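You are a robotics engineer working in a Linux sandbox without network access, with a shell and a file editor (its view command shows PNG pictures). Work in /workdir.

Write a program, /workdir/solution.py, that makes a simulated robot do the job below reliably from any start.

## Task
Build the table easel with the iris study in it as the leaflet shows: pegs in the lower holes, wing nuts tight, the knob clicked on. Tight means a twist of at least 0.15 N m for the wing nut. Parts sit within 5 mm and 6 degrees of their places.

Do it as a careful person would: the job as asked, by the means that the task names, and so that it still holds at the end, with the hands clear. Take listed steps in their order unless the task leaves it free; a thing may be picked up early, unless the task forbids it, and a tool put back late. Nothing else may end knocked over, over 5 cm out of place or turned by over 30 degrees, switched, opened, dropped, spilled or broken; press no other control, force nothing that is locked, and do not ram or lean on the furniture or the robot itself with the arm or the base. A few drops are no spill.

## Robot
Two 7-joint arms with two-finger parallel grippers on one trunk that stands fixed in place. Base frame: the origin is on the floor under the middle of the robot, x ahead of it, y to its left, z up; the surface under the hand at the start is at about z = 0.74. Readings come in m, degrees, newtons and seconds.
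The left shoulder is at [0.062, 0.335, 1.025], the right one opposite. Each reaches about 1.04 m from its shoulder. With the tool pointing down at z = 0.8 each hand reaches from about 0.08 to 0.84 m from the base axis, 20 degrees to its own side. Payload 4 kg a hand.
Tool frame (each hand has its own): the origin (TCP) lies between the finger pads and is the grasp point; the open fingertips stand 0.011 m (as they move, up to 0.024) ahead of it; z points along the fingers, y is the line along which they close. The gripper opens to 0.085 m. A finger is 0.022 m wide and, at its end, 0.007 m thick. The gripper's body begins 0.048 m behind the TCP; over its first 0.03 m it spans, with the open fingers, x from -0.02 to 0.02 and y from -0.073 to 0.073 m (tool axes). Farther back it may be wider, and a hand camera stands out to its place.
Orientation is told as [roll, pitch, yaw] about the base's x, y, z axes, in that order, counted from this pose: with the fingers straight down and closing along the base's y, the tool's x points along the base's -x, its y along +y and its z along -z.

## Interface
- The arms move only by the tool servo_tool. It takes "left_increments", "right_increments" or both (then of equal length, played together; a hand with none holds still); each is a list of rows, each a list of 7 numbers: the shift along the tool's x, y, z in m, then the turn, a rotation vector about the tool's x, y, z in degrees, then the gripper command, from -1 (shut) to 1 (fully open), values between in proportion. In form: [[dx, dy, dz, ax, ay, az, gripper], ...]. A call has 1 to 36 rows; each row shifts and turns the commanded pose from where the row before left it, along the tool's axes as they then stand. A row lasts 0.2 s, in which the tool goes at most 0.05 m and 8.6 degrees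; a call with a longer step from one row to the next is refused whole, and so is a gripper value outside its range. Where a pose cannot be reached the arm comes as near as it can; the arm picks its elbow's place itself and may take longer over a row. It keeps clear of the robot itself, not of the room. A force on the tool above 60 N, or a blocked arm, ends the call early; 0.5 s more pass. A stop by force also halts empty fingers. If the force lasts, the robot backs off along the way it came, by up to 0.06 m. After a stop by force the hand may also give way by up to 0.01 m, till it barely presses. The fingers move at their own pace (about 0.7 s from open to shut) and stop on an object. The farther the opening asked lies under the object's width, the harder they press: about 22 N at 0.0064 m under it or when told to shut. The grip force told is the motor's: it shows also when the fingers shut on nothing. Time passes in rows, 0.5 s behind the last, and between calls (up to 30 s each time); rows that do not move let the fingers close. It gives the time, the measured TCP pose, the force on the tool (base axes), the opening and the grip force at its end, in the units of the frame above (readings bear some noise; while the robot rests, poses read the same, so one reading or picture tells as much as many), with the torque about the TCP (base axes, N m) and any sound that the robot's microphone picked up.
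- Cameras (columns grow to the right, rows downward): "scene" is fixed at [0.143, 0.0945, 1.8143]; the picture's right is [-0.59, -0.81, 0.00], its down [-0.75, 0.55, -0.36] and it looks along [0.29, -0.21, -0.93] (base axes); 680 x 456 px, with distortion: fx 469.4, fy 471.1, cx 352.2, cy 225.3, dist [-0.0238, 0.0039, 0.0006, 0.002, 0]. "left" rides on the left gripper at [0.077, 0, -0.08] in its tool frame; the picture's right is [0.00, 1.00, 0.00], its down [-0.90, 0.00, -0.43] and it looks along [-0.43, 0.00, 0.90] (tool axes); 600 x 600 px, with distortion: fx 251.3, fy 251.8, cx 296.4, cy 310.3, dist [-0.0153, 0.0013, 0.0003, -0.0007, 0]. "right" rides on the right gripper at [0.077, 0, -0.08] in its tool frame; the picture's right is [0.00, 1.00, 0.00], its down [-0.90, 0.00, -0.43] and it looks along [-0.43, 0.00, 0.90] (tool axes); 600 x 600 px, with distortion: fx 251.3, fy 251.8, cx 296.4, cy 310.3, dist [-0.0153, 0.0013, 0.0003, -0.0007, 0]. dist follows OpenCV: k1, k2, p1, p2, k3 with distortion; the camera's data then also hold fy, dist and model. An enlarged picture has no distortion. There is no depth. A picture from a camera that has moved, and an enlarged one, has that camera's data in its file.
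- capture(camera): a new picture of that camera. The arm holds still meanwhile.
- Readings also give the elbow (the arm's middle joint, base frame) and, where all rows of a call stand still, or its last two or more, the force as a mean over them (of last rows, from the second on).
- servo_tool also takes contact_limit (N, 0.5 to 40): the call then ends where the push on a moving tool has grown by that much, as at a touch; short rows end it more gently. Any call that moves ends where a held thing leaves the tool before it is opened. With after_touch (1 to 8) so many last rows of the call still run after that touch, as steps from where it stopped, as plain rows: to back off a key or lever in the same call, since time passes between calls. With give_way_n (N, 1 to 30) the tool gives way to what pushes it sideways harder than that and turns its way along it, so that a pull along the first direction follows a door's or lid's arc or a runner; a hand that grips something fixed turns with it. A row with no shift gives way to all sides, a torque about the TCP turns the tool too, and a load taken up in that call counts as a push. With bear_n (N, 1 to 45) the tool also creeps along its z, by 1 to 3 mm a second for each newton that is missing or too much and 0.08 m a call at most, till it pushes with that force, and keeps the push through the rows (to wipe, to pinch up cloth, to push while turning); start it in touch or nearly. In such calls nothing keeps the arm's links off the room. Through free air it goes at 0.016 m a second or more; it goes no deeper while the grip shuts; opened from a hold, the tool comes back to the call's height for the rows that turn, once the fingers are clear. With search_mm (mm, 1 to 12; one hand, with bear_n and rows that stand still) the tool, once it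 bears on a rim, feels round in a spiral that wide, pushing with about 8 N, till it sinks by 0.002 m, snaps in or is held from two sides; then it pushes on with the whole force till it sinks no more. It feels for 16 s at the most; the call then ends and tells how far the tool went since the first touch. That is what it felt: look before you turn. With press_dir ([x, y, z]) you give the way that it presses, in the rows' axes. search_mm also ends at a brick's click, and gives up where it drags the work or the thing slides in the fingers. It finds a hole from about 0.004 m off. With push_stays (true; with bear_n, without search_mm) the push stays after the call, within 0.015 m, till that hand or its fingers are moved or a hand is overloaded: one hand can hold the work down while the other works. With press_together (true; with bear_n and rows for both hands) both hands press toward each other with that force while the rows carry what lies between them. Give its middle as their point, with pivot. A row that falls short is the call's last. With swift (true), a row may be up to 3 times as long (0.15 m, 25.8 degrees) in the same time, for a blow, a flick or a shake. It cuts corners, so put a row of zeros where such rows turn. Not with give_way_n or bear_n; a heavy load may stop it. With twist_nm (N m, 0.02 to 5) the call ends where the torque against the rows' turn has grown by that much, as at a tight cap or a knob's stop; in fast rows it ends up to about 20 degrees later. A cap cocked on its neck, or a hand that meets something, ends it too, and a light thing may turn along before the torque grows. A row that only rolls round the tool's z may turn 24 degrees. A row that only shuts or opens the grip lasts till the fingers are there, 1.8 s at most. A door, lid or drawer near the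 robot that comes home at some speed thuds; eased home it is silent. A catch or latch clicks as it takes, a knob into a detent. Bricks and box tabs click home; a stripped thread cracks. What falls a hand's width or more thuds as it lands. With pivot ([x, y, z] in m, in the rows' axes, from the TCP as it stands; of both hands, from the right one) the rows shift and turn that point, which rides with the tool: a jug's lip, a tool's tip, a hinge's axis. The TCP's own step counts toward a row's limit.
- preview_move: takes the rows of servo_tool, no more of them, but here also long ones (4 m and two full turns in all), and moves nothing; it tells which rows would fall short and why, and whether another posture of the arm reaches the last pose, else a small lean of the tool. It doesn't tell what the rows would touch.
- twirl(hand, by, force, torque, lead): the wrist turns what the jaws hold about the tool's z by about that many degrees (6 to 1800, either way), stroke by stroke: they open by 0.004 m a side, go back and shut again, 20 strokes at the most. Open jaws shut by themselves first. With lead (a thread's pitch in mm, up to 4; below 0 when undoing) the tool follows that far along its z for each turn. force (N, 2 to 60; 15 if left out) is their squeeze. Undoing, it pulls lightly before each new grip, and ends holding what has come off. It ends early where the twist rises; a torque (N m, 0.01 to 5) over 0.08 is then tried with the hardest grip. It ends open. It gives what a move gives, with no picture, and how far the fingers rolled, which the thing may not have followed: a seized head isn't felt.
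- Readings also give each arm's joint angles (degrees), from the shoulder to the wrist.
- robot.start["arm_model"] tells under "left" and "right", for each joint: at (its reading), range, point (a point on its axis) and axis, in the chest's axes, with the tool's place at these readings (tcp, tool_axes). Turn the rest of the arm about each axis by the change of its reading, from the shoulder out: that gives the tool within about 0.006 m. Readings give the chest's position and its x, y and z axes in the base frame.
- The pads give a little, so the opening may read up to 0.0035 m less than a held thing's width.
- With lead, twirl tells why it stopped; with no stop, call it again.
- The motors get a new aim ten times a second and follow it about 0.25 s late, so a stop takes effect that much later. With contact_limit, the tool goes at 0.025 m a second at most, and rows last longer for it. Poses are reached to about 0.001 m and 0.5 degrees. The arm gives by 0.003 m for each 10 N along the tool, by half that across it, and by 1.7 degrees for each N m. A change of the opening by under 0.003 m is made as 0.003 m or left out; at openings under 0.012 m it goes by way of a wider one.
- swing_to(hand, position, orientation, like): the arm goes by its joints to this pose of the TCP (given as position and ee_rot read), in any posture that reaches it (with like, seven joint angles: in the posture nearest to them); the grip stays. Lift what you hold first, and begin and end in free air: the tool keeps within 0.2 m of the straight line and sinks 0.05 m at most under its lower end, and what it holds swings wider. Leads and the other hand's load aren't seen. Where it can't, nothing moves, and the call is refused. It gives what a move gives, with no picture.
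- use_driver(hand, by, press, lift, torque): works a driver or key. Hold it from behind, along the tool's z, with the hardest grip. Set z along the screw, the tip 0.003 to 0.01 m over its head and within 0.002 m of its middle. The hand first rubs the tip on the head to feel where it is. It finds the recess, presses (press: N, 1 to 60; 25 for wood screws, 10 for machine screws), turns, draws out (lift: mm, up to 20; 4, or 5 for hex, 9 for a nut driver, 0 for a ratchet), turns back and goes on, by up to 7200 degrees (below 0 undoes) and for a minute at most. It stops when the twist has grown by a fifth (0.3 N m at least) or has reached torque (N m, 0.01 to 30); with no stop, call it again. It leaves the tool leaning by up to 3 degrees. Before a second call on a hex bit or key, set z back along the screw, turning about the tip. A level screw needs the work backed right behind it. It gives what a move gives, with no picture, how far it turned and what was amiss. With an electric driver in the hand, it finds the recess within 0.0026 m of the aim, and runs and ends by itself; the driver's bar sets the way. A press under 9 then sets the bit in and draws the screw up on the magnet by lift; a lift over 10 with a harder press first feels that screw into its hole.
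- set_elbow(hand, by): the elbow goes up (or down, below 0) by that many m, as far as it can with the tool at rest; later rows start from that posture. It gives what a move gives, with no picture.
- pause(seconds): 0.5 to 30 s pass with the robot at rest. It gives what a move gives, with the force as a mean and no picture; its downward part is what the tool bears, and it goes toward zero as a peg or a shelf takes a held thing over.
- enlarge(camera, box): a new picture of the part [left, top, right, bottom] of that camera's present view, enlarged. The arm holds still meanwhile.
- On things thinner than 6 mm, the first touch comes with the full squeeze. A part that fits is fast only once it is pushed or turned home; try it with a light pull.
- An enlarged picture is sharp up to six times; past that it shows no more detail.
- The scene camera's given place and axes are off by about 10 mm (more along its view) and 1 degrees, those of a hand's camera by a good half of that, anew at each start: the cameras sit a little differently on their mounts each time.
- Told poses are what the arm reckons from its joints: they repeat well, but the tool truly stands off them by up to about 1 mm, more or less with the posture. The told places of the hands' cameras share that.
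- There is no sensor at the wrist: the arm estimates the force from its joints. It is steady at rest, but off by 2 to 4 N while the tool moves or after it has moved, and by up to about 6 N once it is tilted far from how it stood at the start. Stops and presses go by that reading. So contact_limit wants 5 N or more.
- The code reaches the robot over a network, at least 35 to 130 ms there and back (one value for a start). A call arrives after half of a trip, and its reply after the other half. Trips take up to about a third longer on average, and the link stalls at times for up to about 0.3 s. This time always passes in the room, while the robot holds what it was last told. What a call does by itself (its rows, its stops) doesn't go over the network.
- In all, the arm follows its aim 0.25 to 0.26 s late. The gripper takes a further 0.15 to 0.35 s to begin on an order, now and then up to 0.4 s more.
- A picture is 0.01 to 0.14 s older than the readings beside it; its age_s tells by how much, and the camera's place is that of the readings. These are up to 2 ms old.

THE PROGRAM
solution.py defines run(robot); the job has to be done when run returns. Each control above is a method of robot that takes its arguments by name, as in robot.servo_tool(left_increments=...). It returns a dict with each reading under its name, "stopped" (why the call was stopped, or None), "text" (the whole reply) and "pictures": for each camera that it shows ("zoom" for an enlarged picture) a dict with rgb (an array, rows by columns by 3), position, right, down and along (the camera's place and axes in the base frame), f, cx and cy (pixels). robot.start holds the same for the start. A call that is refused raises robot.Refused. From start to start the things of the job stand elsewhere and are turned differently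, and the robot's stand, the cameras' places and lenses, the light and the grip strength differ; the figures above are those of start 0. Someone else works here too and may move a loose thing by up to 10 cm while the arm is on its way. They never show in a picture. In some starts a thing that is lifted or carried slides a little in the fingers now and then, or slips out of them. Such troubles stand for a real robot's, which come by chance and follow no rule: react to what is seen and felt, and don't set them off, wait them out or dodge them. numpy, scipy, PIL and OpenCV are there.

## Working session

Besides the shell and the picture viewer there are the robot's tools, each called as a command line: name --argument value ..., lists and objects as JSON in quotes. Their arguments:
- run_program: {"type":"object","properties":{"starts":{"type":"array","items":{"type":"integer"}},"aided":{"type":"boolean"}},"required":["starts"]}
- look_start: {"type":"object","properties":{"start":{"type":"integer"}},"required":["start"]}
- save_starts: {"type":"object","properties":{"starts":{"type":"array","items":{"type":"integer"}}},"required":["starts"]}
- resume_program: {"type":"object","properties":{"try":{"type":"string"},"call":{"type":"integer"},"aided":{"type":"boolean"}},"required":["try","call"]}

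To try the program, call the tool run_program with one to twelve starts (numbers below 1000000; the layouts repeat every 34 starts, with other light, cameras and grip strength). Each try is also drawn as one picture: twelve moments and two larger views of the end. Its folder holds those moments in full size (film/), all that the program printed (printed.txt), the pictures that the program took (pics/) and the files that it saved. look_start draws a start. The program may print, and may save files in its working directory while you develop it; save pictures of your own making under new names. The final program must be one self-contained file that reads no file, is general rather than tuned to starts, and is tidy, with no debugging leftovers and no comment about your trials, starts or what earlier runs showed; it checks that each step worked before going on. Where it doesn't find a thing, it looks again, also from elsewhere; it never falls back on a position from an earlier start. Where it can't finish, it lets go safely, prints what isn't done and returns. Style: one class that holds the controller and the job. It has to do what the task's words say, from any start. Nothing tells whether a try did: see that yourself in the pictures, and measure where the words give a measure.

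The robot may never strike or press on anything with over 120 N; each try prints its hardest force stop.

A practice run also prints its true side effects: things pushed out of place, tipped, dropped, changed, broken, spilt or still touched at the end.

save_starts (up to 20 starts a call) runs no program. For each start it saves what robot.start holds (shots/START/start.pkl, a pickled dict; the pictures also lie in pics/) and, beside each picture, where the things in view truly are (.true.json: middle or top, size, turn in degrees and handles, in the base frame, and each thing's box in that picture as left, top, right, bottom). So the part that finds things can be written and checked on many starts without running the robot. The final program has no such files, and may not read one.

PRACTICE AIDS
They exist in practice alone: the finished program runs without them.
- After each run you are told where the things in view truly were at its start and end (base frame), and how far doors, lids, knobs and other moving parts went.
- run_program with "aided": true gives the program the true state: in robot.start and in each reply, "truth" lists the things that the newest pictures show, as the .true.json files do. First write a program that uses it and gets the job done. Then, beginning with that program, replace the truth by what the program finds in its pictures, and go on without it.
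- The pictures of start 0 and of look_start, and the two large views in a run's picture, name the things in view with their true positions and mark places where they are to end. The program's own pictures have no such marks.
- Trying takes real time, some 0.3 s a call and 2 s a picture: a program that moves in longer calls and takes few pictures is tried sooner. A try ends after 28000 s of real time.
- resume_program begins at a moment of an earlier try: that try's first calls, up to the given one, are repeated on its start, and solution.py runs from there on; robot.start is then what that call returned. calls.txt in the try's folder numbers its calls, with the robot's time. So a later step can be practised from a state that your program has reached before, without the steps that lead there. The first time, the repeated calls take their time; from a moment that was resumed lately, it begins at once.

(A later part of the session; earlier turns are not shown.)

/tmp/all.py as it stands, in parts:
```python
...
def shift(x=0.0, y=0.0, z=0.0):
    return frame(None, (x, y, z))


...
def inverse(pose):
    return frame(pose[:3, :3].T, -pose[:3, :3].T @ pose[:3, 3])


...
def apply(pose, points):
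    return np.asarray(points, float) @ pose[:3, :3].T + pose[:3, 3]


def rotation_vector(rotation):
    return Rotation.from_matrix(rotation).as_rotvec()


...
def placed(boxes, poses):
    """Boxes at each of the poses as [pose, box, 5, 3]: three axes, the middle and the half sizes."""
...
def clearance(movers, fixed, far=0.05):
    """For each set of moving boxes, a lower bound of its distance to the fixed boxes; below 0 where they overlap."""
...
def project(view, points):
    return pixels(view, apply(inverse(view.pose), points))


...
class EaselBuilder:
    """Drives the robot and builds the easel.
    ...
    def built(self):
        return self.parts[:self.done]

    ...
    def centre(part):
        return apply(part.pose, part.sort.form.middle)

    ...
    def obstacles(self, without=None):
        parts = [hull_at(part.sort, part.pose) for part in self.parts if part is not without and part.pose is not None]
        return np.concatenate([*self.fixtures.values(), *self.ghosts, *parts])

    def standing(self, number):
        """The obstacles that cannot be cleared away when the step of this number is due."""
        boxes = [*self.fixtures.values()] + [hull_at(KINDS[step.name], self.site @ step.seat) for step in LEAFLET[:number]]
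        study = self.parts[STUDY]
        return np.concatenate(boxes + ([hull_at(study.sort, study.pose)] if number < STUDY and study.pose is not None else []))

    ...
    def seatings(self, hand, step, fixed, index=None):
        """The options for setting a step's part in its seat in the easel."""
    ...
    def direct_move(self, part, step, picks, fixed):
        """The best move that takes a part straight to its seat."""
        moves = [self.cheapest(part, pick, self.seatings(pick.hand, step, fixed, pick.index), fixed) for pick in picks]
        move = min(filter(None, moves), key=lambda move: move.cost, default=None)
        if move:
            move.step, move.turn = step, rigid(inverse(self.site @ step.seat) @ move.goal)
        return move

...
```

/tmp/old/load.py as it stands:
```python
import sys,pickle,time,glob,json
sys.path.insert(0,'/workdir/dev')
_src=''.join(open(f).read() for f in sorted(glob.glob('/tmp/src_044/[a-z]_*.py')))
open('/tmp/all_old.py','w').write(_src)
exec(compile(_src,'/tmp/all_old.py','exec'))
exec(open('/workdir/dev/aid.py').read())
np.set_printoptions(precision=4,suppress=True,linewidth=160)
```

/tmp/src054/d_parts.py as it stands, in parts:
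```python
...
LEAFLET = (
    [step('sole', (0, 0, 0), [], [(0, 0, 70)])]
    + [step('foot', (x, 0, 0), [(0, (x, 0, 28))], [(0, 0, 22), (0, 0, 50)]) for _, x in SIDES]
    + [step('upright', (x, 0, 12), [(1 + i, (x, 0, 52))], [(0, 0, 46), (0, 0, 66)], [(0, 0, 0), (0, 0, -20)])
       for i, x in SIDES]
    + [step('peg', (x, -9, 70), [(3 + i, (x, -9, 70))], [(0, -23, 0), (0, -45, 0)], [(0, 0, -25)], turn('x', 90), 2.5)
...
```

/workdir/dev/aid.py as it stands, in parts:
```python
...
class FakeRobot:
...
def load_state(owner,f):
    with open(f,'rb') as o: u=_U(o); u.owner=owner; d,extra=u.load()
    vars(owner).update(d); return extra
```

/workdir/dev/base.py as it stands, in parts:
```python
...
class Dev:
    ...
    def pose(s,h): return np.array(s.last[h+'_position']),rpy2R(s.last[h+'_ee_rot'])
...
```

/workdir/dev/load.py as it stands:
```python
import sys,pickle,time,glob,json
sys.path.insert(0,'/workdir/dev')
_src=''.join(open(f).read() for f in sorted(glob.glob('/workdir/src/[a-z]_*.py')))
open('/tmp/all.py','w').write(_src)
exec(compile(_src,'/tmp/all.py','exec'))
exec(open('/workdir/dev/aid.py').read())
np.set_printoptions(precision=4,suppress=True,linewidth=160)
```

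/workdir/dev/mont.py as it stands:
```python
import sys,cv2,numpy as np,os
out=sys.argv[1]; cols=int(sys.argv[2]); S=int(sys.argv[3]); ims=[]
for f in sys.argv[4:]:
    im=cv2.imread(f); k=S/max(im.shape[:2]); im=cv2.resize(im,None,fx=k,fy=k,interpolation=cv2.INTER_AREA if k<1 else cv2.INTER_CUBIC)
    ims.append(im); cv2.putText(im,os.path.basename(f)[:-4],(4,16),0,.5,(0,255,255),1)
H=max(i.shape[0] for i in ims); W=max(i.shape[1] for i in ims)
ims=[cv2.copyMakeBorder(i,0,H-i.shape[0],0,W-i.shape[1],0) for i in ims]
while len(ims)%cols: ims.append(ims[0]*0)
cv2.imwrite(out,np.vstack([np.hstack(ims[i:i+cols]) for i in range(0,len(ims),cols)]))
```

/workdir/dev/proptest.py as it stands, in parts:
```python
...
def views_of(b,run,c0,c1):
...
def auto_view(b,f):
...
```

```bash
cd /workdir; grep -h "look knob" runs/05[3-6]_start*/printed.txt | grep -c . ; for f in runs/05[2-6]_start*/printed.txt; do echo -n "$(echo $f | cut -c6-18) "; grep "look knob" $f | head -2 | sed 's/.*look knob//; s/moved.*//' | tr '\n' '|'; echo; done
```

```text
49
052_start79/p 
053_start79/p 
054_start88/p  mark 0.76 True share 0.74 scores [16, 16, 16, 16, 14] up [0. 0. 1.] |
054_start89/p  mark 0.85 True share 0.8 scores [19, 19, 19, 19, 18] up [0. 0. 1.] |
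054_start90/p  mark 0.82 True share 0.71 scores [13, 13, 14, 17, 17] up [0. 0. 1.] |
054_start91/p  mark 0.81 True share 0.8 scores [19] up [-0.  0.  1.] |
054_start92/p  mark 0.74 True share 0.75 scores [17, 12, -1, 16, 16] up [0. 0. 1.] |
054_start93/p  mark 0.76 True share 0.66 scores [12, 13, 12, 11, 13] up [-0.  0.  1.] | mark 0.74 True share 0.72 scores [15, 14, 15, 13, 1] up [-0.  0.  1.] |
054_start94/p  mark 0.76 True share 0.7 scores [17, 16, 17, 17, 17] up [0. 0. 1.] |
054_start95/p 
054_start96/p  mark 0.76 True share 0.66 scores [12, 12, 6, 12, 12] up [0. 0. 1.] | mark 0.79 True share 0.68 scores [13, 13, 11, 12, 13] up [0. 0. 1.] |
054_start97/p  mark 0.85 True share 0.82 scores [19] up [0. 0. 1.] |
054_start98/p  mark 0.84 True share 0.78 scores [10, 10, 18, 19, 6] up [0. 0. 1.] |
054_start99/p  mark 0.77 True share 0.73 scores [19, 18, -1, 9, 17] up [-0.  0.  1.] |
055_start95/p 
056_start100/ 
056_start101/  mark 0.81 True share 0.89 scores [22] up [0. 0. 1.] |
056_start102/  mark 0.67 True share 0.72 scores [15, 17, 17, 17, 9] up [-0.  0.  1.] | mark 0.7 True share 0.7 scores [10, 10, 11, 14, 12] up [-0.  0.  1.] |
056_start103/  mark 0.77 True share 0.73 scores [20, 21, 28, 23, 20] up [ 0.  0. -1.] | mark 0.61 True share 0.57 scores [12, -12, 15, 13, 12] up [0. 1. 0.] |
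056_start104/  mark 0.64 True share 0.66 scores [12, 11, 12, 6, 13] up [0. 0. 1.] | mark 0.58 True share 0.64 scores [11, 9, 14, 4, 11] up [0. 0. 1.] |
056_start105/  mark 0.84 True share 0.74 scores [16, 16, 16, 14, 16] up [0. 0. 1.] |
056_start106/  mark 0.71 True share 0.75 scores [22, -14, -2, 7, 7] up [ 0.  0. -1.] | mark 0.79 True share 0.65 scores [2, -24, 19, 19, -15] up [0. 1. 0.] |
056_start107/  mark 0.78 True share 0.86 scores [20, 26, 20, 10, 14] up [0. 0. 1.] |
056_start108/  mark 0.85 True share 0.86 scores [20] up [0. 0. 1.] |
056_start109/  mark 0.91 True share 0.87 scores [22] up [0. 0. 1.] |
056_start110/ 
056_start111/  mark 0.83 True share 0.87 scores [26] up [0. 0. 1.] |
```

```bash
cd /workdir; python3 dev/mont.py /tmp/k.jpg 4 400 runs/056_start103/pics/891_zoom.png runs/056_start103/f0834_look_knob.jpg runs/056_start103/pics/903_zoom.png runs/056_start103/pics/912_zoom.png runs/056_start106/pics/774_zoom.png runs/056_start106/pics/786_zoom.png runs/056_start106/pics/788_zoom.png runs/056_start106/pics/797_zoom.png runs/056_start103/pics/921_zoom.png runs/056_start103/pics/926_zoom.png  runs/056_start103/f0868_meas_knob.jpg runs/056_start103/pics/898_zoom.png
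```

```text
(no output)
```

View /tmp/k.jpg

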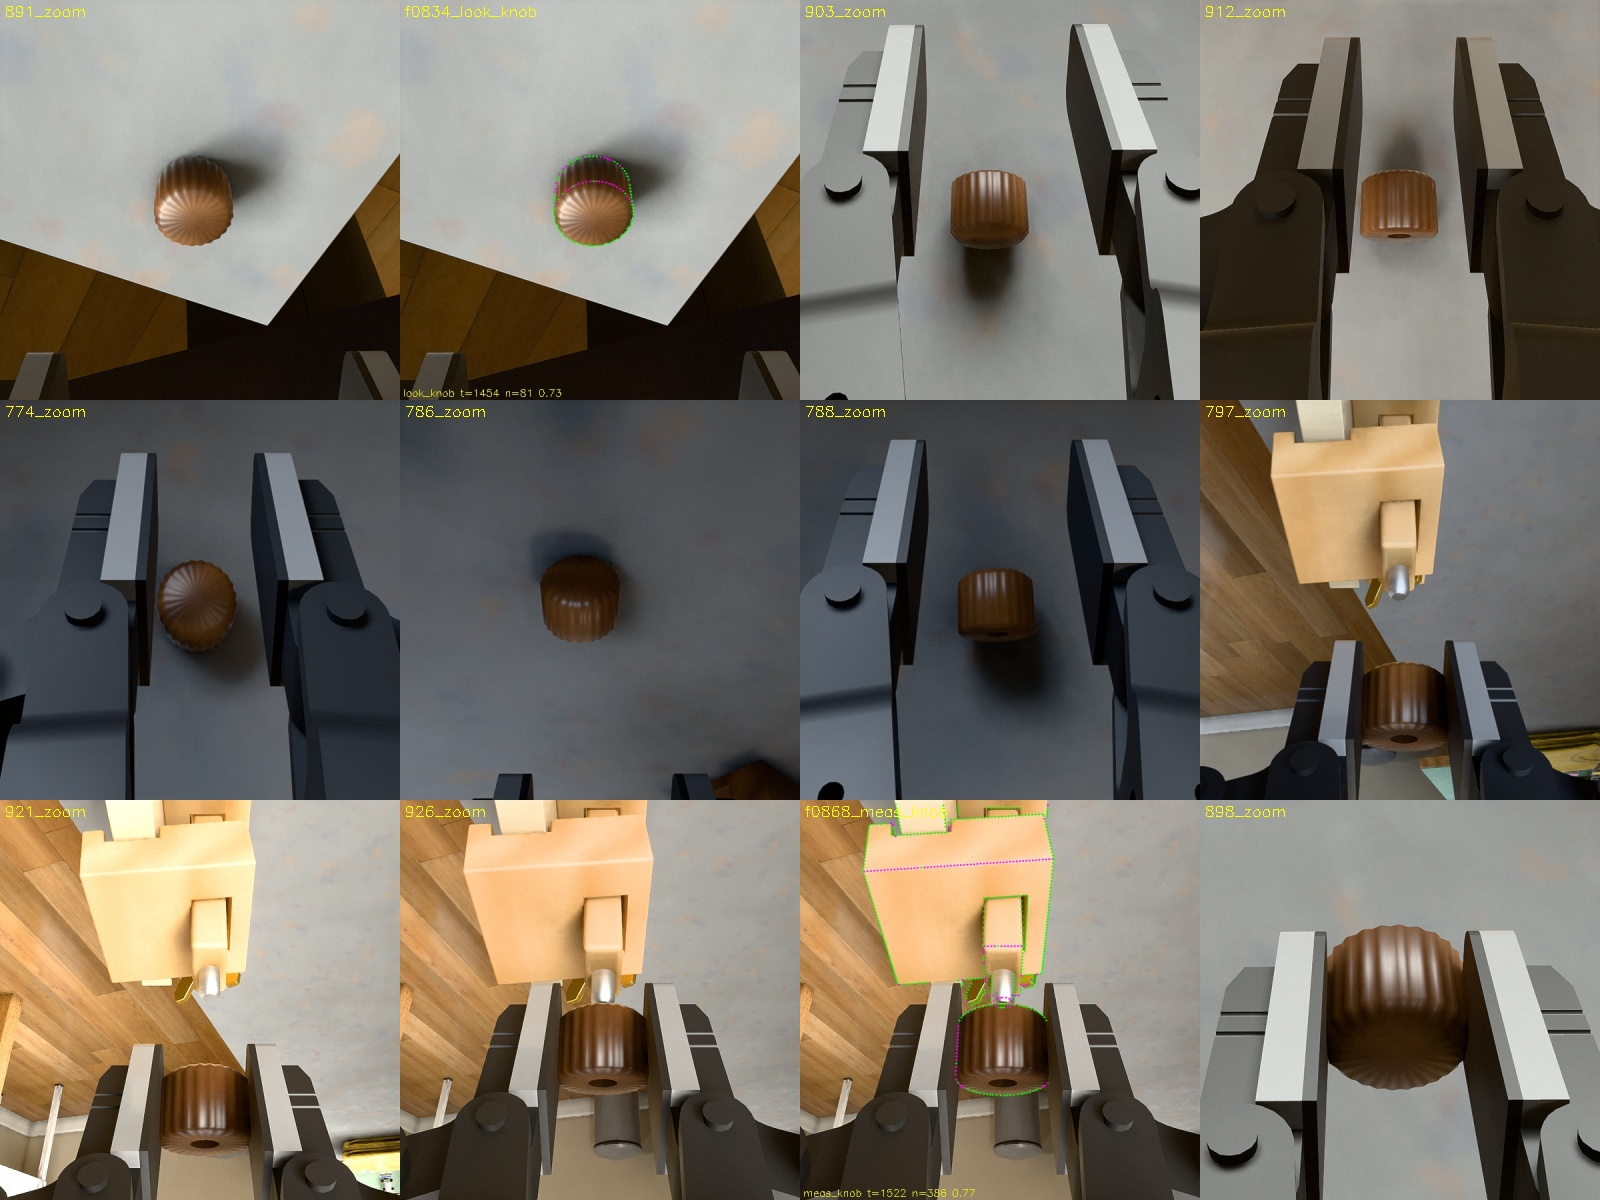

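```bash
cd /workdir; cat dev/proptest.py | head -60; grep -n "slipped" -B14 -A22 runs/056_start110/printed.txt | grep -v "swing [0-9]" | cut -c1-220 | head -70
```

```text
import os
exec(open('/workdir/dev/load.py').read())
from PIL import Image
def view_of(b,f):
    d=json.load(open(f[:-4]+'.json')); d['rgb']=np.array(Image.open(f).convert('RGB'))
    v=make_view(d,'x')
    if np.linalg.norm(v.told[:3,3]-b.scene.told[:3,3])<.01: v.hand=None; v.pose=v.told@b.scene_mount; return v
    return v
def hand_view(b,f,hand):
    v=view_of(b,f); v.hand=hand; v.pose=v.told@hand.mount; v.tool=v.told@inverse(hand.camera); v.blockers=[(hand_boxes(.085)[:9],v.tool,0.)]; return v
def views_of(b,run,c0,c1):
    import re
    calls=[l.split() for l in open(f'/workdir/runs/{run}/calls.txt') if l[0].isdigit()]
    shots=[c for c in calls if c[3] in('enlarge','capture')]
    pics=sorted((f for f in glob.glob(f'/workdir/runs/{run}/pics/*.png') if not f.split('/')[-1].startswith('000_')),key=lambda f:int(re.search(r'pics/(\d+)',f)[1]))
    out=[]
    for c,p in zip(shots,pics):
        if c0<=int(c[0])<=c1:
            t=' '.join(c)
            out.append((int(c[0]),p,t))
    return out
def auto_view(b,f):
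    v=view_of(b,f)
    if hasattr(v,'hand'): return v
    best=None
    for h in b.hands:
        v=hand_view(b,f,h); tot=0
        for p in b.loose():
            if not p.sort.small:
                s=edge_samples(v,p.sort.form,p.pose)
                if len(s.uv)>5: off,st=edge_matches(v,s,2); tot+=((np.abs(off)<1.5)&(st>0)).any(1).sum()
        if best is None or tot>best[0]: best=tot,v
    return best[1]
CASES=[('047_start24','drop131',97,104,'trough',(.47,.09,.76)),('047_start30','drop66',31,42,'ledge',(.89,-.19,.76)),('047_start31','drop182',148,157,'foot',(.57,.23,.76)),('047_start32','drop222',189,198,'foot',(.46,-.05,.76)),('048_start64','state29',30,42,'foot',(.63,.19,.76)),('047_start32','drop339',305,315,'upright',(.49,0,.76)),('047_start32','drop606',573,584,'upright',(.48,-.3,.76)),('048_start71','state1057',992,997,'study',(.5,-.1,.9))]
if __name__=='__main__':
  for k in map(int,sys.argv[1].split(',')):
    run,st,c0,c1,name,near=CASES[k]
    b=EaselBuilder(FakeRobot(int(run.split('start')[1])%34)); load_state(b,f'/workdir/runs/{run}/{st}.pkl')
    shots=views_of(b,run,c0,c1); print([(c,p[-14:]) for c,p,t in shots])
    views=[auto_view(b,p) for c,p,t in shots][:4]
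    if k==5:
        f=next(p for p in b.missing() if p.name=='foot'); f.pose=shift(.444,-.0103,.755)@turn('z',float(os.environ.get('Y',-63)))@turn('y',-90)@shift(*-f.sort.form.middle)
    part=min((p for p in b.parts[b.done:] if p.name==name),key=lambda p:.05 if p.pose is None else np.linalg.norm(b.centre(p)-near))
    part.pose=None; views=views[::-1]
    t=time.time(); b.find_propped(part,views); print('time',time.time()-t)
    if part.pose is None: print('NONE'); continue
    g=b.rated(name,part.pose,views,without=part); best=part.pose
    print('  ',b.centre(g),g.pose[2,:3],round(g.mark,2),round(g.share,2),round(g.score),is_propped(g.sort,g.pose))
    ims=[]
    for v in views:
        im=draw_fit(v,[(part.sort.form,best,[])]); u=project(v,apply(best,part.sort.form.middle)).astype(int); r=int(.13*v.f/np.linalg.norm(best[:3,3]-v.pose[:3,3]))
        ims.append(cv2.warpAffine(im,np.array([[170/r,0,170-u[0]*170/r],[0,170/r,170-u[1]*170/r]]),(340,340)))
    cv2.imwrite(f'/tmp/prop{k}.png',np.hstack(ims+[np.zeros_like(ims[0])]*(4-len(ims))))
393-[1012 #593]   look nut mark 0.88 True share 0.86 scores [49, -12] up [-0.  1. -0.] moved [1.57 0.87] 0.08 true 
394-[1012 #593]   verify right 0.35  cpu 0.1
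395-[1012 #594]   verify scene 0.3 (nut 0.00), (mast 0.80), study 0.95, clamp 0.96, knob 0.94 cpu 0.25
396-[1028 #601]   verify right 0.2 clamp 0.73, knob 1.00 cpu 0.08 moved [1.2 0.4]
397-[1028 #602]   hold True 223 0.89 slid [-0.71  0.19 -0.08] [0.   0.11 0.54] true 
398-[1034 #607]   look nut mark 0.87 True share 0.82 scores [46, -6] up [0. 1. 0.] moved [-1.07 -2.66] 0.94 true 
399-[1034 #607]   verify right 0.35  cpu 0.08
400-[1034 #607] PLAN 11 nut right stage 2.3 w 34 (0.623,-0.023,0.764) tilt 0 dir 1 camup 0.0 | (0.618,-0.026,0.764) tilt 58 dir 70 camup 0.8 cpu 0.36
401-[1041 #609]   look nut mark 0.92 True share 0.89 scores [52, 8] up [ 0.  1. -0.] moved [-0.49  0.17] 0.46 true 
402-[1041 #610]   verify scene 0.3 (nut 0.00), mast 0.90, study 0.86, (clamp 0.00), (knob 0.00) cpu 0.2
404-[1057 #617]     call servo_tool ['bring', 'travel', 'run_through'] F [-2.7 -0.8  1.7] stopped in row 2 (right hand): the held thing left the tool; the comma ['heard: thud'] []
405-[1057 #617]   LOSE nut feel_load
406:With 11 parts in place: the nut slipped out of the fingers.
407-[1057 #618]   detect right 0.72 [] cpu 0.22
409-[1062 #620]   detect scene 0.72 [] cpu 0.38
410-[1072 #625]   detect right 0.72 [] cpu 0.3
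411-[1072 #625]   detect right 0.66 [] cpu 0.2
412-[1076 #627]   detect scene 0.66 [] cpu 0.34
413-[1076 #628]   detect scene 0.66 [] cpu 0.35
414-[1076 #629]   detect scene 0.66 [] cpu 0.32
415-[1076 #630]   detect scene 0.66 [] cpu 0.39
416-[1076 #631]   detect scene 0.66 [] cpu 0.3
417-[1076 #632]   detect scene 0.66 [] cpu 0.38
418-[1076 #633]   detect scene 0.66 [] cpu 0.46
419-[1076 #634]   detect scene 0.66 [] cpu 0.23
420-[1083 #636]   detect right 0.66 [] cpu 0.21
421-[1088 #639]   detect left 0.66 [] cpu 0.35
422-[1092 #641]   detect left 0.66 [] cpu 0.32
423-[1099 #644]   detect right 0.66 [] cpu 0.13
424-[1104 #647]   detect left 0.66 [] cpu 0.32
425-[1108 #649]   detect left 0.66 [] cpu 0.26
426-[1116 #652]   detect right 0.66 [] cpu 0.13
427-[1118 #654]   detect right 0.66 [] cpu 0.07
428-[1118 #654]   LOSE mast advance
```

View /workdir/runs/056_start110/film.png

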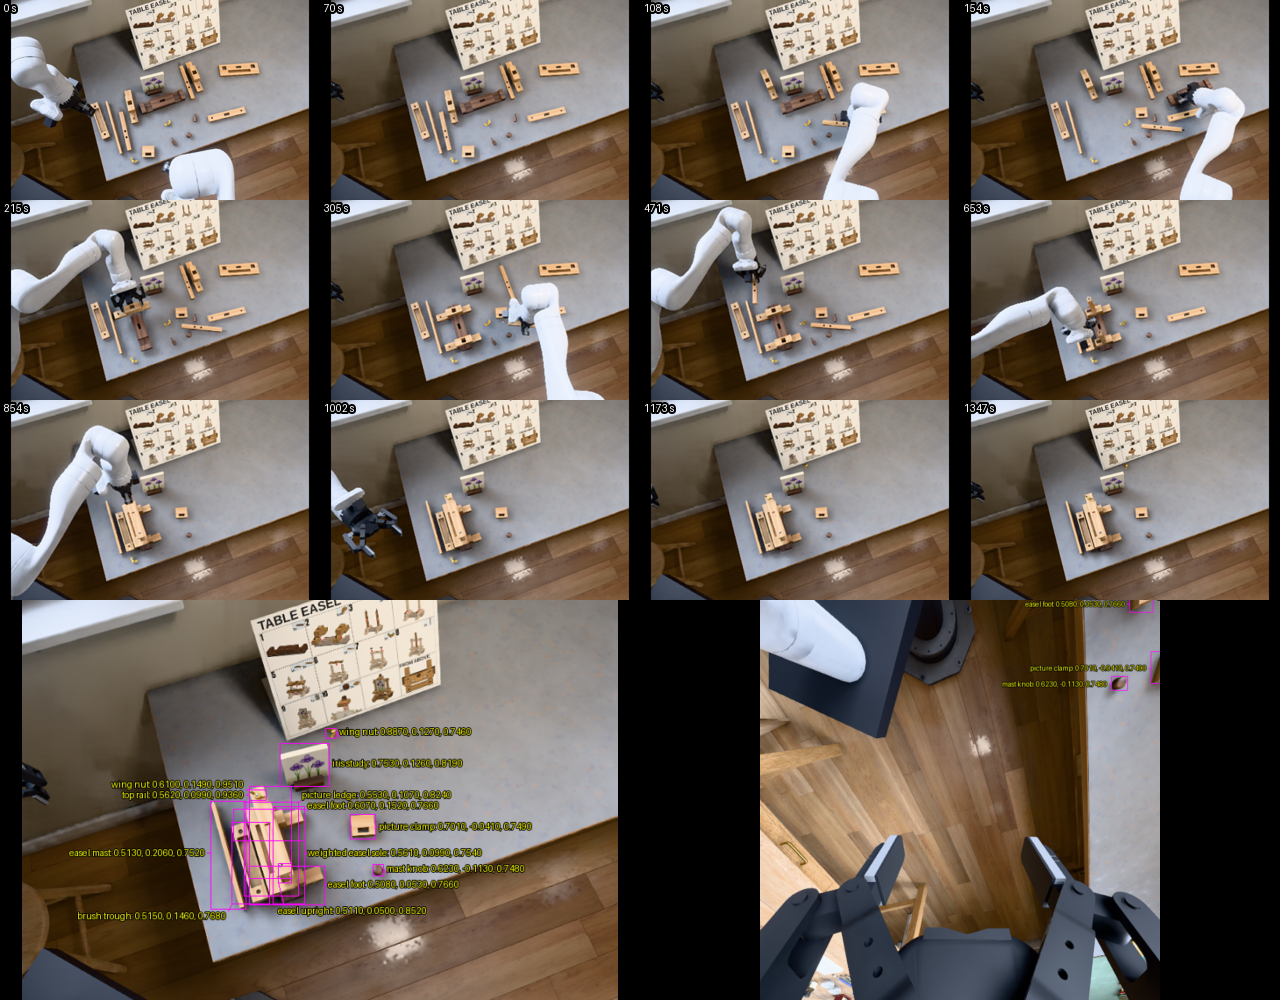

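```bash
cd /workdir; export OMP_NUM_THREADS=1; ls runs/056_start110/state*.pkl | tr '\n' ' '; cat > /tmp/t110.py <<'EOF'
import sys
sys.argv=['x']
src=open('/workdir/dev/proptest.py').read().split("CASES=")[0]
exec(src)
run='056_start110'
b=EaselBuilder(FakeRobot(110%34)); load_state(b,f'/workdir/runs/{run}/state617.pkl') if os.path.exists(f'/workdir/runs/{run}/state617.pkl') else print('no')
print(b.done,[(p.name,None if p.pose is None else b.centre(p).round(3)) for p in b.parts[b.done:]])
print('table',b.table.pose.round(3),b.table.depth)
print('leaflet',b.fixtures['leaflet'].round(3))
nut=np.array([.887,.127,.746])
print('local',apply(inverse(b.table.pose),nut), 'clear',clearance(placed(np.zeros((1,3,2)),shift(*nut)),b.fixtures['leaflet']))
for c,p,t in views_of(b,run,614,655):
    v=auto_view(b,p); u=project(v,apply(inverse(v.pose),nut)) if False else project(v,nut)
    print(c,p[-14:],v.hand and v.hand.name,u.round(),v.size,round(v.f/np.linalg.norm(nut-v.pose[:3,3])))
EOF
python3 /tmp/t110.py
```

```text
runs/056_start110/state104.pkl runs/056_start110/state139.pkl runs/056_start110/state169.pkl runs/056_start110/state185.pkl runs/056_start110/state19.pkl runs/056_start110/state231.pkl runs/056_start110/state236.pkl runs/056_start110/state256.pkl runs/056_start110/state283.pkl runs/056_start110/state309.pkl runs/056_start110/state338.pkl runs/056_start110/state35.pkl runs/056_start110/state365.pkl runs/056_start110/state393.pkl runs/056_start110/state410.pkl runs/056_start110/state442.pkl runs/056_start110/state470.pkl runs/056_start110/state487.pkl runs/056_start110/state503.pkl runs/056_start110/state51.pkl runs/056_start110/state529.pkl runs/056_start110/state576.pkl runs/056_start110/state582.pkl runs/056_start110/state588.pkl runs/056_start110/state607.pkl runs/056_start110/state617.pkl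 runs/056_start110/state658.pkl runs/056_start110/state66.pkl runs/056_start110/state666.pkl runs/056_start110/state672.pkl runs/056_start110/state712.pkl runs/056_start110/state719.pkl runs/056_start110/state725.pkl runs/056_start110/state759.pkl runs/056_start110/state81.pkl 11 [('nut', None), ('mast', array([0.513, 0.206, 0.752])), ('study', array([0.752, 0.126, 0.819])), ('clamp', array([ 0.701, -0.041,  0.749])), ('knob', array([ 0.623, -0.113,  0.748]))]
table [[ 0.707 -0.707  0.     0.301]
 [ 0.707  0.707  0.     0.12 ]
 [ 0.     0.     1.     0.74 ]
 [ 0.     0.     0.     1.   ]] 0.6385618083164127
leaflet [[[ 0.731 -0.682  0.   ]
  [ 0.591  0.633 -0.5  ]
  [ 0.341  0.366  0.866]
  [ 1.037  0.138  0.864]
  [ 0.22   0.019  0.16 ]]

 [[ 0.731 -0.682  0.   ]
  [ 0.682  0.731  0.   ]
  [ 0.     0.     1.   ]
  [ 1.088  0.193  0.79 ]
  [ 0.22   0.1    0.05 ]]]
local [ 0.4194 -0.4094  0.006 ] clear [0.0172]
616 /670_right.png right [402. 325.] [600 600] 463
618 s/672_zoom.png None [344.  20.] [680 455] 695
621 s/675_zoom.png right [721. 328.] [600 600] 997
623 s/677_zoom.png right [ 355. -315.] [600 600] 993
625 s/679_zoom.png None [315. -20.] [680 455] 799
626 s/680_zoom.png None [508. -57.] [680 455] 764
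627 s/681_zoom.png None [391. 161.] [680 455] 892
628 s/682_zoom.png None [121.  38.] [680 455] 828
629 s/683_zoom.png None [588. 102.] [680 455] 858
630 s/684_zoom.png None [189. 223.] [680 455] 922
631 s/685_zoom.png None [65. 95.] [680 455] 858
632 s/686_zoom.png None [ -0. 287.] [680 455] 947
634 s/688_zoom.png right [765. 291.] [600 600] 975
637 s/691_zoom.png left [-323.  319.] [600 600] 817
639 s/693_zoom.png left [173. 291.] [600 600] 1250
642 s/696_zoom.png right [ 483. -305.] [600 600] 879
645 s/699_zoom.png left [ -41. -366.] [600 600] 1078
647 s/701_zoom.png left [359. 522.] [600 600] 1314
650 s/705_zoom.png left [ -921. -1402.] [600 600] 806
652 s/707_zoom.png left [-668.  344.] [600 600] 1086
654 s/709_zoom.png right [683.  67.] [600 600] 821
```

View /workdir/runs/056_start100/film.png

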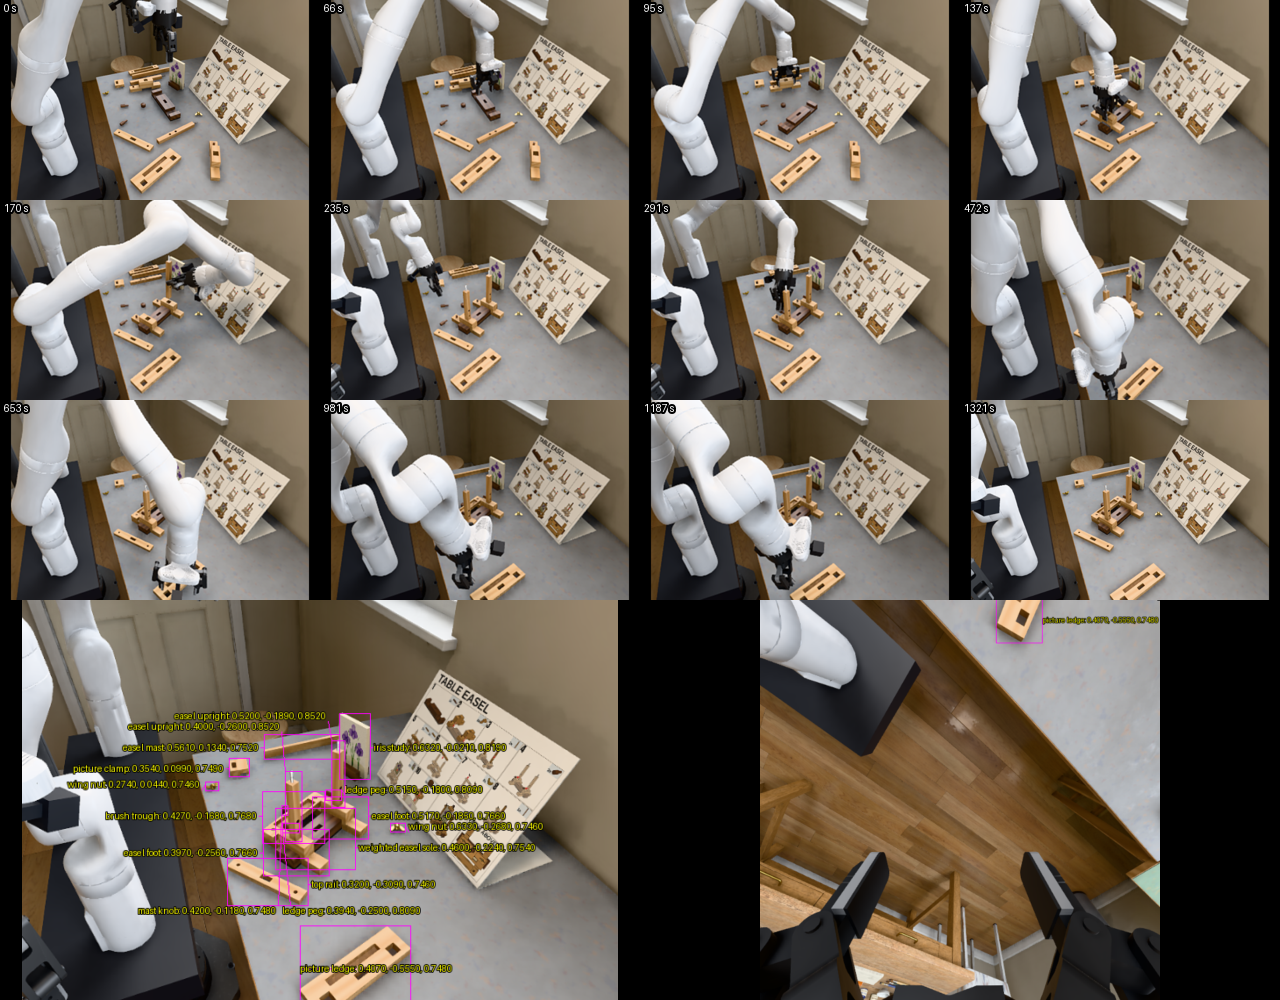

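```bash
cd /workdir; grep -v "swing [0-9]" runs/056_start100/printed.txt | grep -n "PLAN\|SITE\|site\|shove\|With\|LOSE" | cut -c1-200 | head -40; ls runs/056_start100/state*.pkl | tr '\n' ' '
```

```text
4:[34 #19]   LOSE sole sight_in
5:[34 #19]   LOSE foot sight_in
6:[34 #19]   LOSE upright sight_in
7:[34 #19]   LOSE peg sight_in
8:[34 #19]   LOSE trough sight_in
9:[34 #19]   LOSE mast sight_in
10:[34 #19]   LOSE study sight_in
11:[34 #19]   LOSE knob sight_in
18:[34 #19] site [ 0.46 -0.22] -150.0 done 0 cpu 20.29
19:[34 #19] PLAN 0 sole right seat 0.55 w 50 (0.517,-0.149,0.763) tilt 0 dir -85 camup 0.0 | (0.463,-0.223,0.763) tilt 0 dir -150 camup 0.0 cpu 2.13
26:[84 #34] PLAN 1 foot right seat 0.28 w 72 (0.478,0.017,0.777) tilt 0 dir -95 camup 0.0 | (0.521,-0.190,0.777) tilt 0 dir -150 camup 0.0 cpu 2.88
47:[117 #62] PLAN 2 foot right seat 0.52 w 30 (0.565,-0.518,0.797) tilt 0 dir 62 camup -0.0 | (0.402,-0.263,0.797) tilt 0 dir 100 camup -0.0 cpu 2.06
69:[152 #92] PLAN 3 upright right seat 2.1 w 18 (0.496,-0.338,0.769) tilt 30 dir -168 camup 0.5 | (0.531,-0.207,0.843) tilt 60 dir 120 camup -0.9 cpu 1.44
89:[190 #121] PLAN 4 upright right seat 2.53 w 18 (0.494,0.081,0.768) tilt 15 dir -179 camup -0.3 | (0.410,-0.278,0.836) tilt 75 dir 120 camup 1.0 cpu 1.49
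104:[225 #144] PLAN 5 peg left seat 3.99 w 14 (0.321,-0.086,0.768) tilt 15 dir -12 camup -0.3 | (0.498,-0.172,0.828) tilt 33 dir 2 camup -0.2 cpu 1.33
120:[260 #171] PLAN 6 peg left seat 5.77 w 14 (0.294,-0.208,0.768) tilt 15 dir 28 camup -0.3 | (0.395,-0.230,0.829) tilt 33 dir -121 camup -0.2 cpu 1.23
137:[300 #199] PLAN 7 trough left seat 1.15 w 34 (0.538,0.185,0.765) tilt 0 dir 3 camup 0.0 | (0.446,-0.157,0.785) tilt 0 dir -109 camup -0.0 cpu 1.26
151:[336 #225] PLAN shove ledge right -4.16 (0.329,-0.430,0.765) tilt 25 dir -130 camup -0.0 (0.398,-0.487,0.765) tilt 25 dir -130 camup -0.0
153:[389 #235]   LOSE ledge shove
155:[389 #236] PLAN shove ledge right -4.73 (0.425,-0.467,0.765) tilt 0 dir 0 camup 0.0 (0.421,-0.491,0.765) tilt 0 dir 0 camup 0.0
157:[434 #243]   LOSE ledge shove
159:[434 #244] PLAN shove ledge right -4.77 (0.298,-0.549,0.766) tilt 15 dir 90 camup 0.0 (0.323,-0.549,0.766) tilt 15 dir 90 camup 0.0
161:[483 #251]   LOSE ledge shove
163:[483 #252] PLAN shove ledge right -4.59 (0.471,-0.577,0.765) tilt 0 dir 0 camup 0.0 (0.452,-0.561,0.765) tilt 0 dir 0 camup 0.0
165:[526 #259]   LOSE ledge shove
167:[526 #260] PLAN shove ledge right -4.46 (0.433,-0.466,0.765) tilt 0 dir 0 camup 0.0 (0.429,-0.490,0.765) tilt 0 dir 0 camup 0.0
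169:[574 #267]   LOSE ledge shove
171:[574 #268] PLAN shove ledge right -4.74 (0.379,-0.615,0.765) tilt 0 dir 0 camup 0.0 (0.391,-0.594,0.765) tilt 0 dir 0 camup 0.0
173:[622 #275]   LOSE ledge shove
175:[622 #276] PLAN shove ledge right -3.87 (0.381,-0.608,0.765) tilt 0 dir 0 camup 0.0 (0.393,-0.587,0.765) tilt 0 dir 0 camup 0.0
177:[663 #283]   LOSE ledge shove
179:[663 #284] PLAN shove ledge right -3.88 (0.414,-0.483,0.765) tilt 0 dir 0 camup 0.0 (0.418,-0.508,0.765) tilt 0 dir 0 camup 0.0
181:[715 #291]   LOSE ledge shove
183:[715 #292] PLAN shove ledge right -2.97 (0.532,-0.511,0.765) tilt 0 dir 0 camup 0.0 (0.508,-0.519,0.765) tilt 0 dir 0 camup 0.0
185:[769 #299]   LOSE ledge shove
187:[769 #300]   LOSE ledge disbelieve
188:With 8 parts in place: there is no way to bring the ledge to its seat.
190:[769 #301]   LOSE ledge disbelieve
191:With 8 parts in place: there is no way to bring the ledge to its seat.
195:[807 #308]   LOSE ledge disbelieve
runs/056_start100/state121.pkl runs/056_start100/state144.pkl runs/056_start100/state171.pkl runs/056_start100/state19.pkl runs/056_start100/state199.pkl runs/056_start100/state225.pkl runs/056_start100/state235.pkl runs/056_start100/state243.pkl runs/056_start100/state251.pkl runs/056_start100/state259.pkl runs/056_start100/state267.pkl runs/056_start100/state275.pkl runs/056_start100/state283.pkl runs/056_start100/state291.pkl runs/056_start100/state299.pkl runs/056_start100/state300.pkl runs/056_start100/state301.pkl runs/056_start100/state308.pkl runs/056_start100/state315.pkl runs/056_start100/state322.pkl runs/056_start100/state329.pkl runs/056_start100/state336.pkl runs/056_start100/state34.pkl runs/056_start100/state343.pkl runs/056_start100/state350.pkl runs/056_start100/state357.pkl runs/056_start100/state364.pkl runs/056_start100/state371.pkl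 runs/056_start100/state378.pkl runs/056_start100/state385.pkl runs/056_start100/state392.pkl runs/056_start100/state399.pkl runs/056_start100/state406.pkl runs/056_start100/state413.pkl runs/056_start100/state62.pkl runs/056_start100/state92.pkl 
```

```bash
cd /workdir; export OMP_NUM_THREADS=1; cat > /tmp/t100.py <<'EOF'
exec(open('/workdir/dev/load.py').read())
run='056_start100'
b=EaselBuilder(FakeRobot(100%34)); load_state(b,f'/workdir/runs/{run}/state225.pkl')
print(b.done,[(p.name,None if p.pose is None else b.centre(p).round(3)) for p in b.parts[b.done:]])
print('site',b.site.round(3))
for p,s in zip(b.built(),LEAFLET):
    l=inverse(b.site@s.seat)@p.pose; print(p.name,(l[:3,3]*1e3).round(1),rotation_vector(l[:3,:3]).round(1))
part=b.parts[8]; step=LEAFLET[8]
print(part.pose.round(3))
fixed=b.obstacles(part)
picks=b.picks(part,fixed)
print('picks',[len(p.index) for p in picks])
for h in b.hands:
    s=b.seatings(h,step,fixed); print(h.name,'seatings',len(s.index), s.cost[:,0].min() if len(s.index) else None)
    s=b.seatings(h,step,b.standing(8)); print(h.name,'seatings standing',len(s.index), s.cost[:,0].min() if len(s.index) else None)
print(b.direct_move(part,step,picks,fixed))
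print(step)
EOF
python3 /tmp/t100.py; sed -n 165,206p src/d_parts.py
```

```text
8 [('ledge', array([ 0.364, -0.472,  0.748])), ('rail', array([ 0.32 , -0.309,  0.746])), ('nut', array([0.273, 0.043, 0.746])), ('nut', array([ 0.635, -0.269,  0.746])), ('mast', array([0.562, 0.134, 0.752])), ('study', array([ 0.633, -0.022,  0.82 ])), ('clamp', array([0.354, 0.098, 0.749])), ('knob', array([ 0.422, -0.118,  0.748]))]
site [[-0.865  0.501  0.003  0.46 ]
 [-0.501 -0.865  0.    -0.225]
 [ 0.002 -0.001  1.     0.74 ]
 [ 0.     0.     0.     1.   ]]
sole [0. 0. 0.] [0. 0. 0.]
foot [-0. -0.  0.] [ 0.  0. -0.]
foot [-0.2  0.4  0. ] [ 0. -0. -0.]
upright [0.  0.2 0. ] [-0.  0.  0.]
upright [-0.   0.3  0. ] [-0. -0. -0.]
peg [-0.3 -0.3  0.4] [-0.  0. -0.]
peg [-0.  -0.7  0.4] [-0. -0. -0.]
trough [-0.3  0.6 -0. ] [-0. -0.  0.]
[[-0.917  0.399  0.     0.368]
 [-0.399 -0.917  0.    -0.482]
 [ 0.     0.     1.     0.74 ]
 [ 0.     0.     0.     1.   ]]
picks [5, 381]
left seatings 1 2.2430873684733843
left seatings standing 1 2.28583020271598
right seatings 56 0.7574698789205279
right seatings standing 66 0.7574698789205279
None
namespace(name='ledge', seat=array([[1.   , 0.   , 0.   , 0.   ],
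       [0.   , 1.   , 0.   , 0.   ],
       [0.   , 0.   , 1.   , 0.077],
       [0.   , 0.   , 0.   , 1.   ]]), leads=array([[0.   , 0.   , 0.142],
       [0.   , 0.   , 0.162]]), slack=0.005, mates=[(3, array([-0.07,  0.  ,  0.19])), (4, array([0.07, 0.  , 0.19]))], sights=array([], dtype=float64), mouth=array([0.  , 0.  , 0.19]))
                         boxes=boxes[index], cost=costs[index])
    return sort.grasps


def step(name, seat, mates, leads, sights=(), stands=np.eye(4), slack=5.0):
    """A step of the leaflet, in the sole's frame and in mm.

    mates are the earlier steps whose parts take this one, each with the point where it enters. leads
    are the offsets that the part passes, counted back from its seat; sights its points that have to be seen.
    Within the slack of its seat, nothing is left that the part could catch on.
    """
    return Record(name=name, seat=shift(*np.array(seat) * MM) @ stands, leads=np.array(leads) * MM, slack=slack * MM,
                  mates=[(number, np.array(point) * MM) for number, point in mates], sights=np.array(sights) * MM,
                  mouth=np.mean([point for _, point in mates] or [seat], 0) * MM)


SIDES = ((0, -70), (1, 70))
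LEAFLET = (
    [step('sole', (0, 0, 0), [], [(0, 0, 70)])]
    + [step('foot', (x, 0, 0), [(0, (x, 0, 28))], [(0, 0, 22), (0, 0, 50)]) for _, x in SIDES]
    + [step('upright', (x, 0, 12), [(1 + i, (x, 0, 52))], [(0, 0, 46), (0, 0, 66)], [(0, 0, 0), (0, 0, -20)])
       for i, x in SIDES]
    + [step('peg', (x, -9, 70), [(3 + i, (x, -9, 70))], [(0, -23, 0), (0, -45, 0)], [(0, 0, -25)], turn('x', 90), 2.5)
       for i, x in SIDES]
    + [step('trough', (0, -66, 20), [(1 + i, (x, -66, 33)) for i, x in SIDES], [(0, 0, 19), (0, -15, 45)]),
       step('ledge', (0, 0, 77), [(3 + i, (x, 0, 190)) for i, x in SIDES], [(0, 0, 142), (0, 0, 162)]),
       step('rail', (0, 0, 190), [(3 + i, (x, 0, 213)) for i, x in SIDES], [(0, 0, 29), (0, 0, 49)])]
    + [step('nut', (x, 0, 207.8), [(3 + i, (x, 0, 213))], [(0, 0, 12), (0, 0, 35)], slack=2.6) for i, x in SIDES]
    + [step('mast', (0, 0, 8), [(9, (0, 0, 202))], [(0, 0, 200), (0, 0, 220)], [(0, 0, 0), (0, 0, -20)]),
       step('study', (0, -21.2, 82), [(8, (x, -21.2, 93)) for x in (-50, 50)], [(0, 0, 17), (0, -40, 35)]),
       step('clamp', (0, 0, 224), [(12, (0, 0, 256))], [(0, 0, 47), (0, 0, 67)], slack=2.6),
       step('knob', (0, 0, 256), [(12, (0, 0, 265))], [(0, 0, 15), (0, 0, 35)])])
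LEDGE, RAIL, STUDY = 8, 9, 13
PEGS = slice(5, 7)
PEG_CHECKS = (11, 12, 16)

# How far a part may be off its seat: along x, y and z in mm, and about them in degrees.
PLAY = {'sole': (1.5, 1.5, 0.8, 0.15, 0.15, 0.6), 'foot': (0.35, 0.35, 0.05, 0, 0, 0.5),
        'upright': (0.5, 0.5, 0.1, 0.4, 0.4, 1.5), 'peg': (1, 1, 1, 0, 0, 0), 'trough': (0.7, 0.7, 0.2, 0, 0, 0.4),
        'ledge': (1, 1, 0.5, 0.7, 0.4, 0.5), 'rail': (1.5, 1.5, 0.2, 0.3, 0.2, 0.6), 'nut': (1, 1, 0.5, 0, 0, 5),
        'mast': (0.5, 0.5, 0.1, 0.3, 0.3, 2), 'study': (3, 0.6, 0.5, 1, 0.3, 0.6), 'clamp': (1.5, 1.5, 1, 2, 1, 1.5),
        'knob': (1.5, 1.5, 1, 0, 0, 0)}
```

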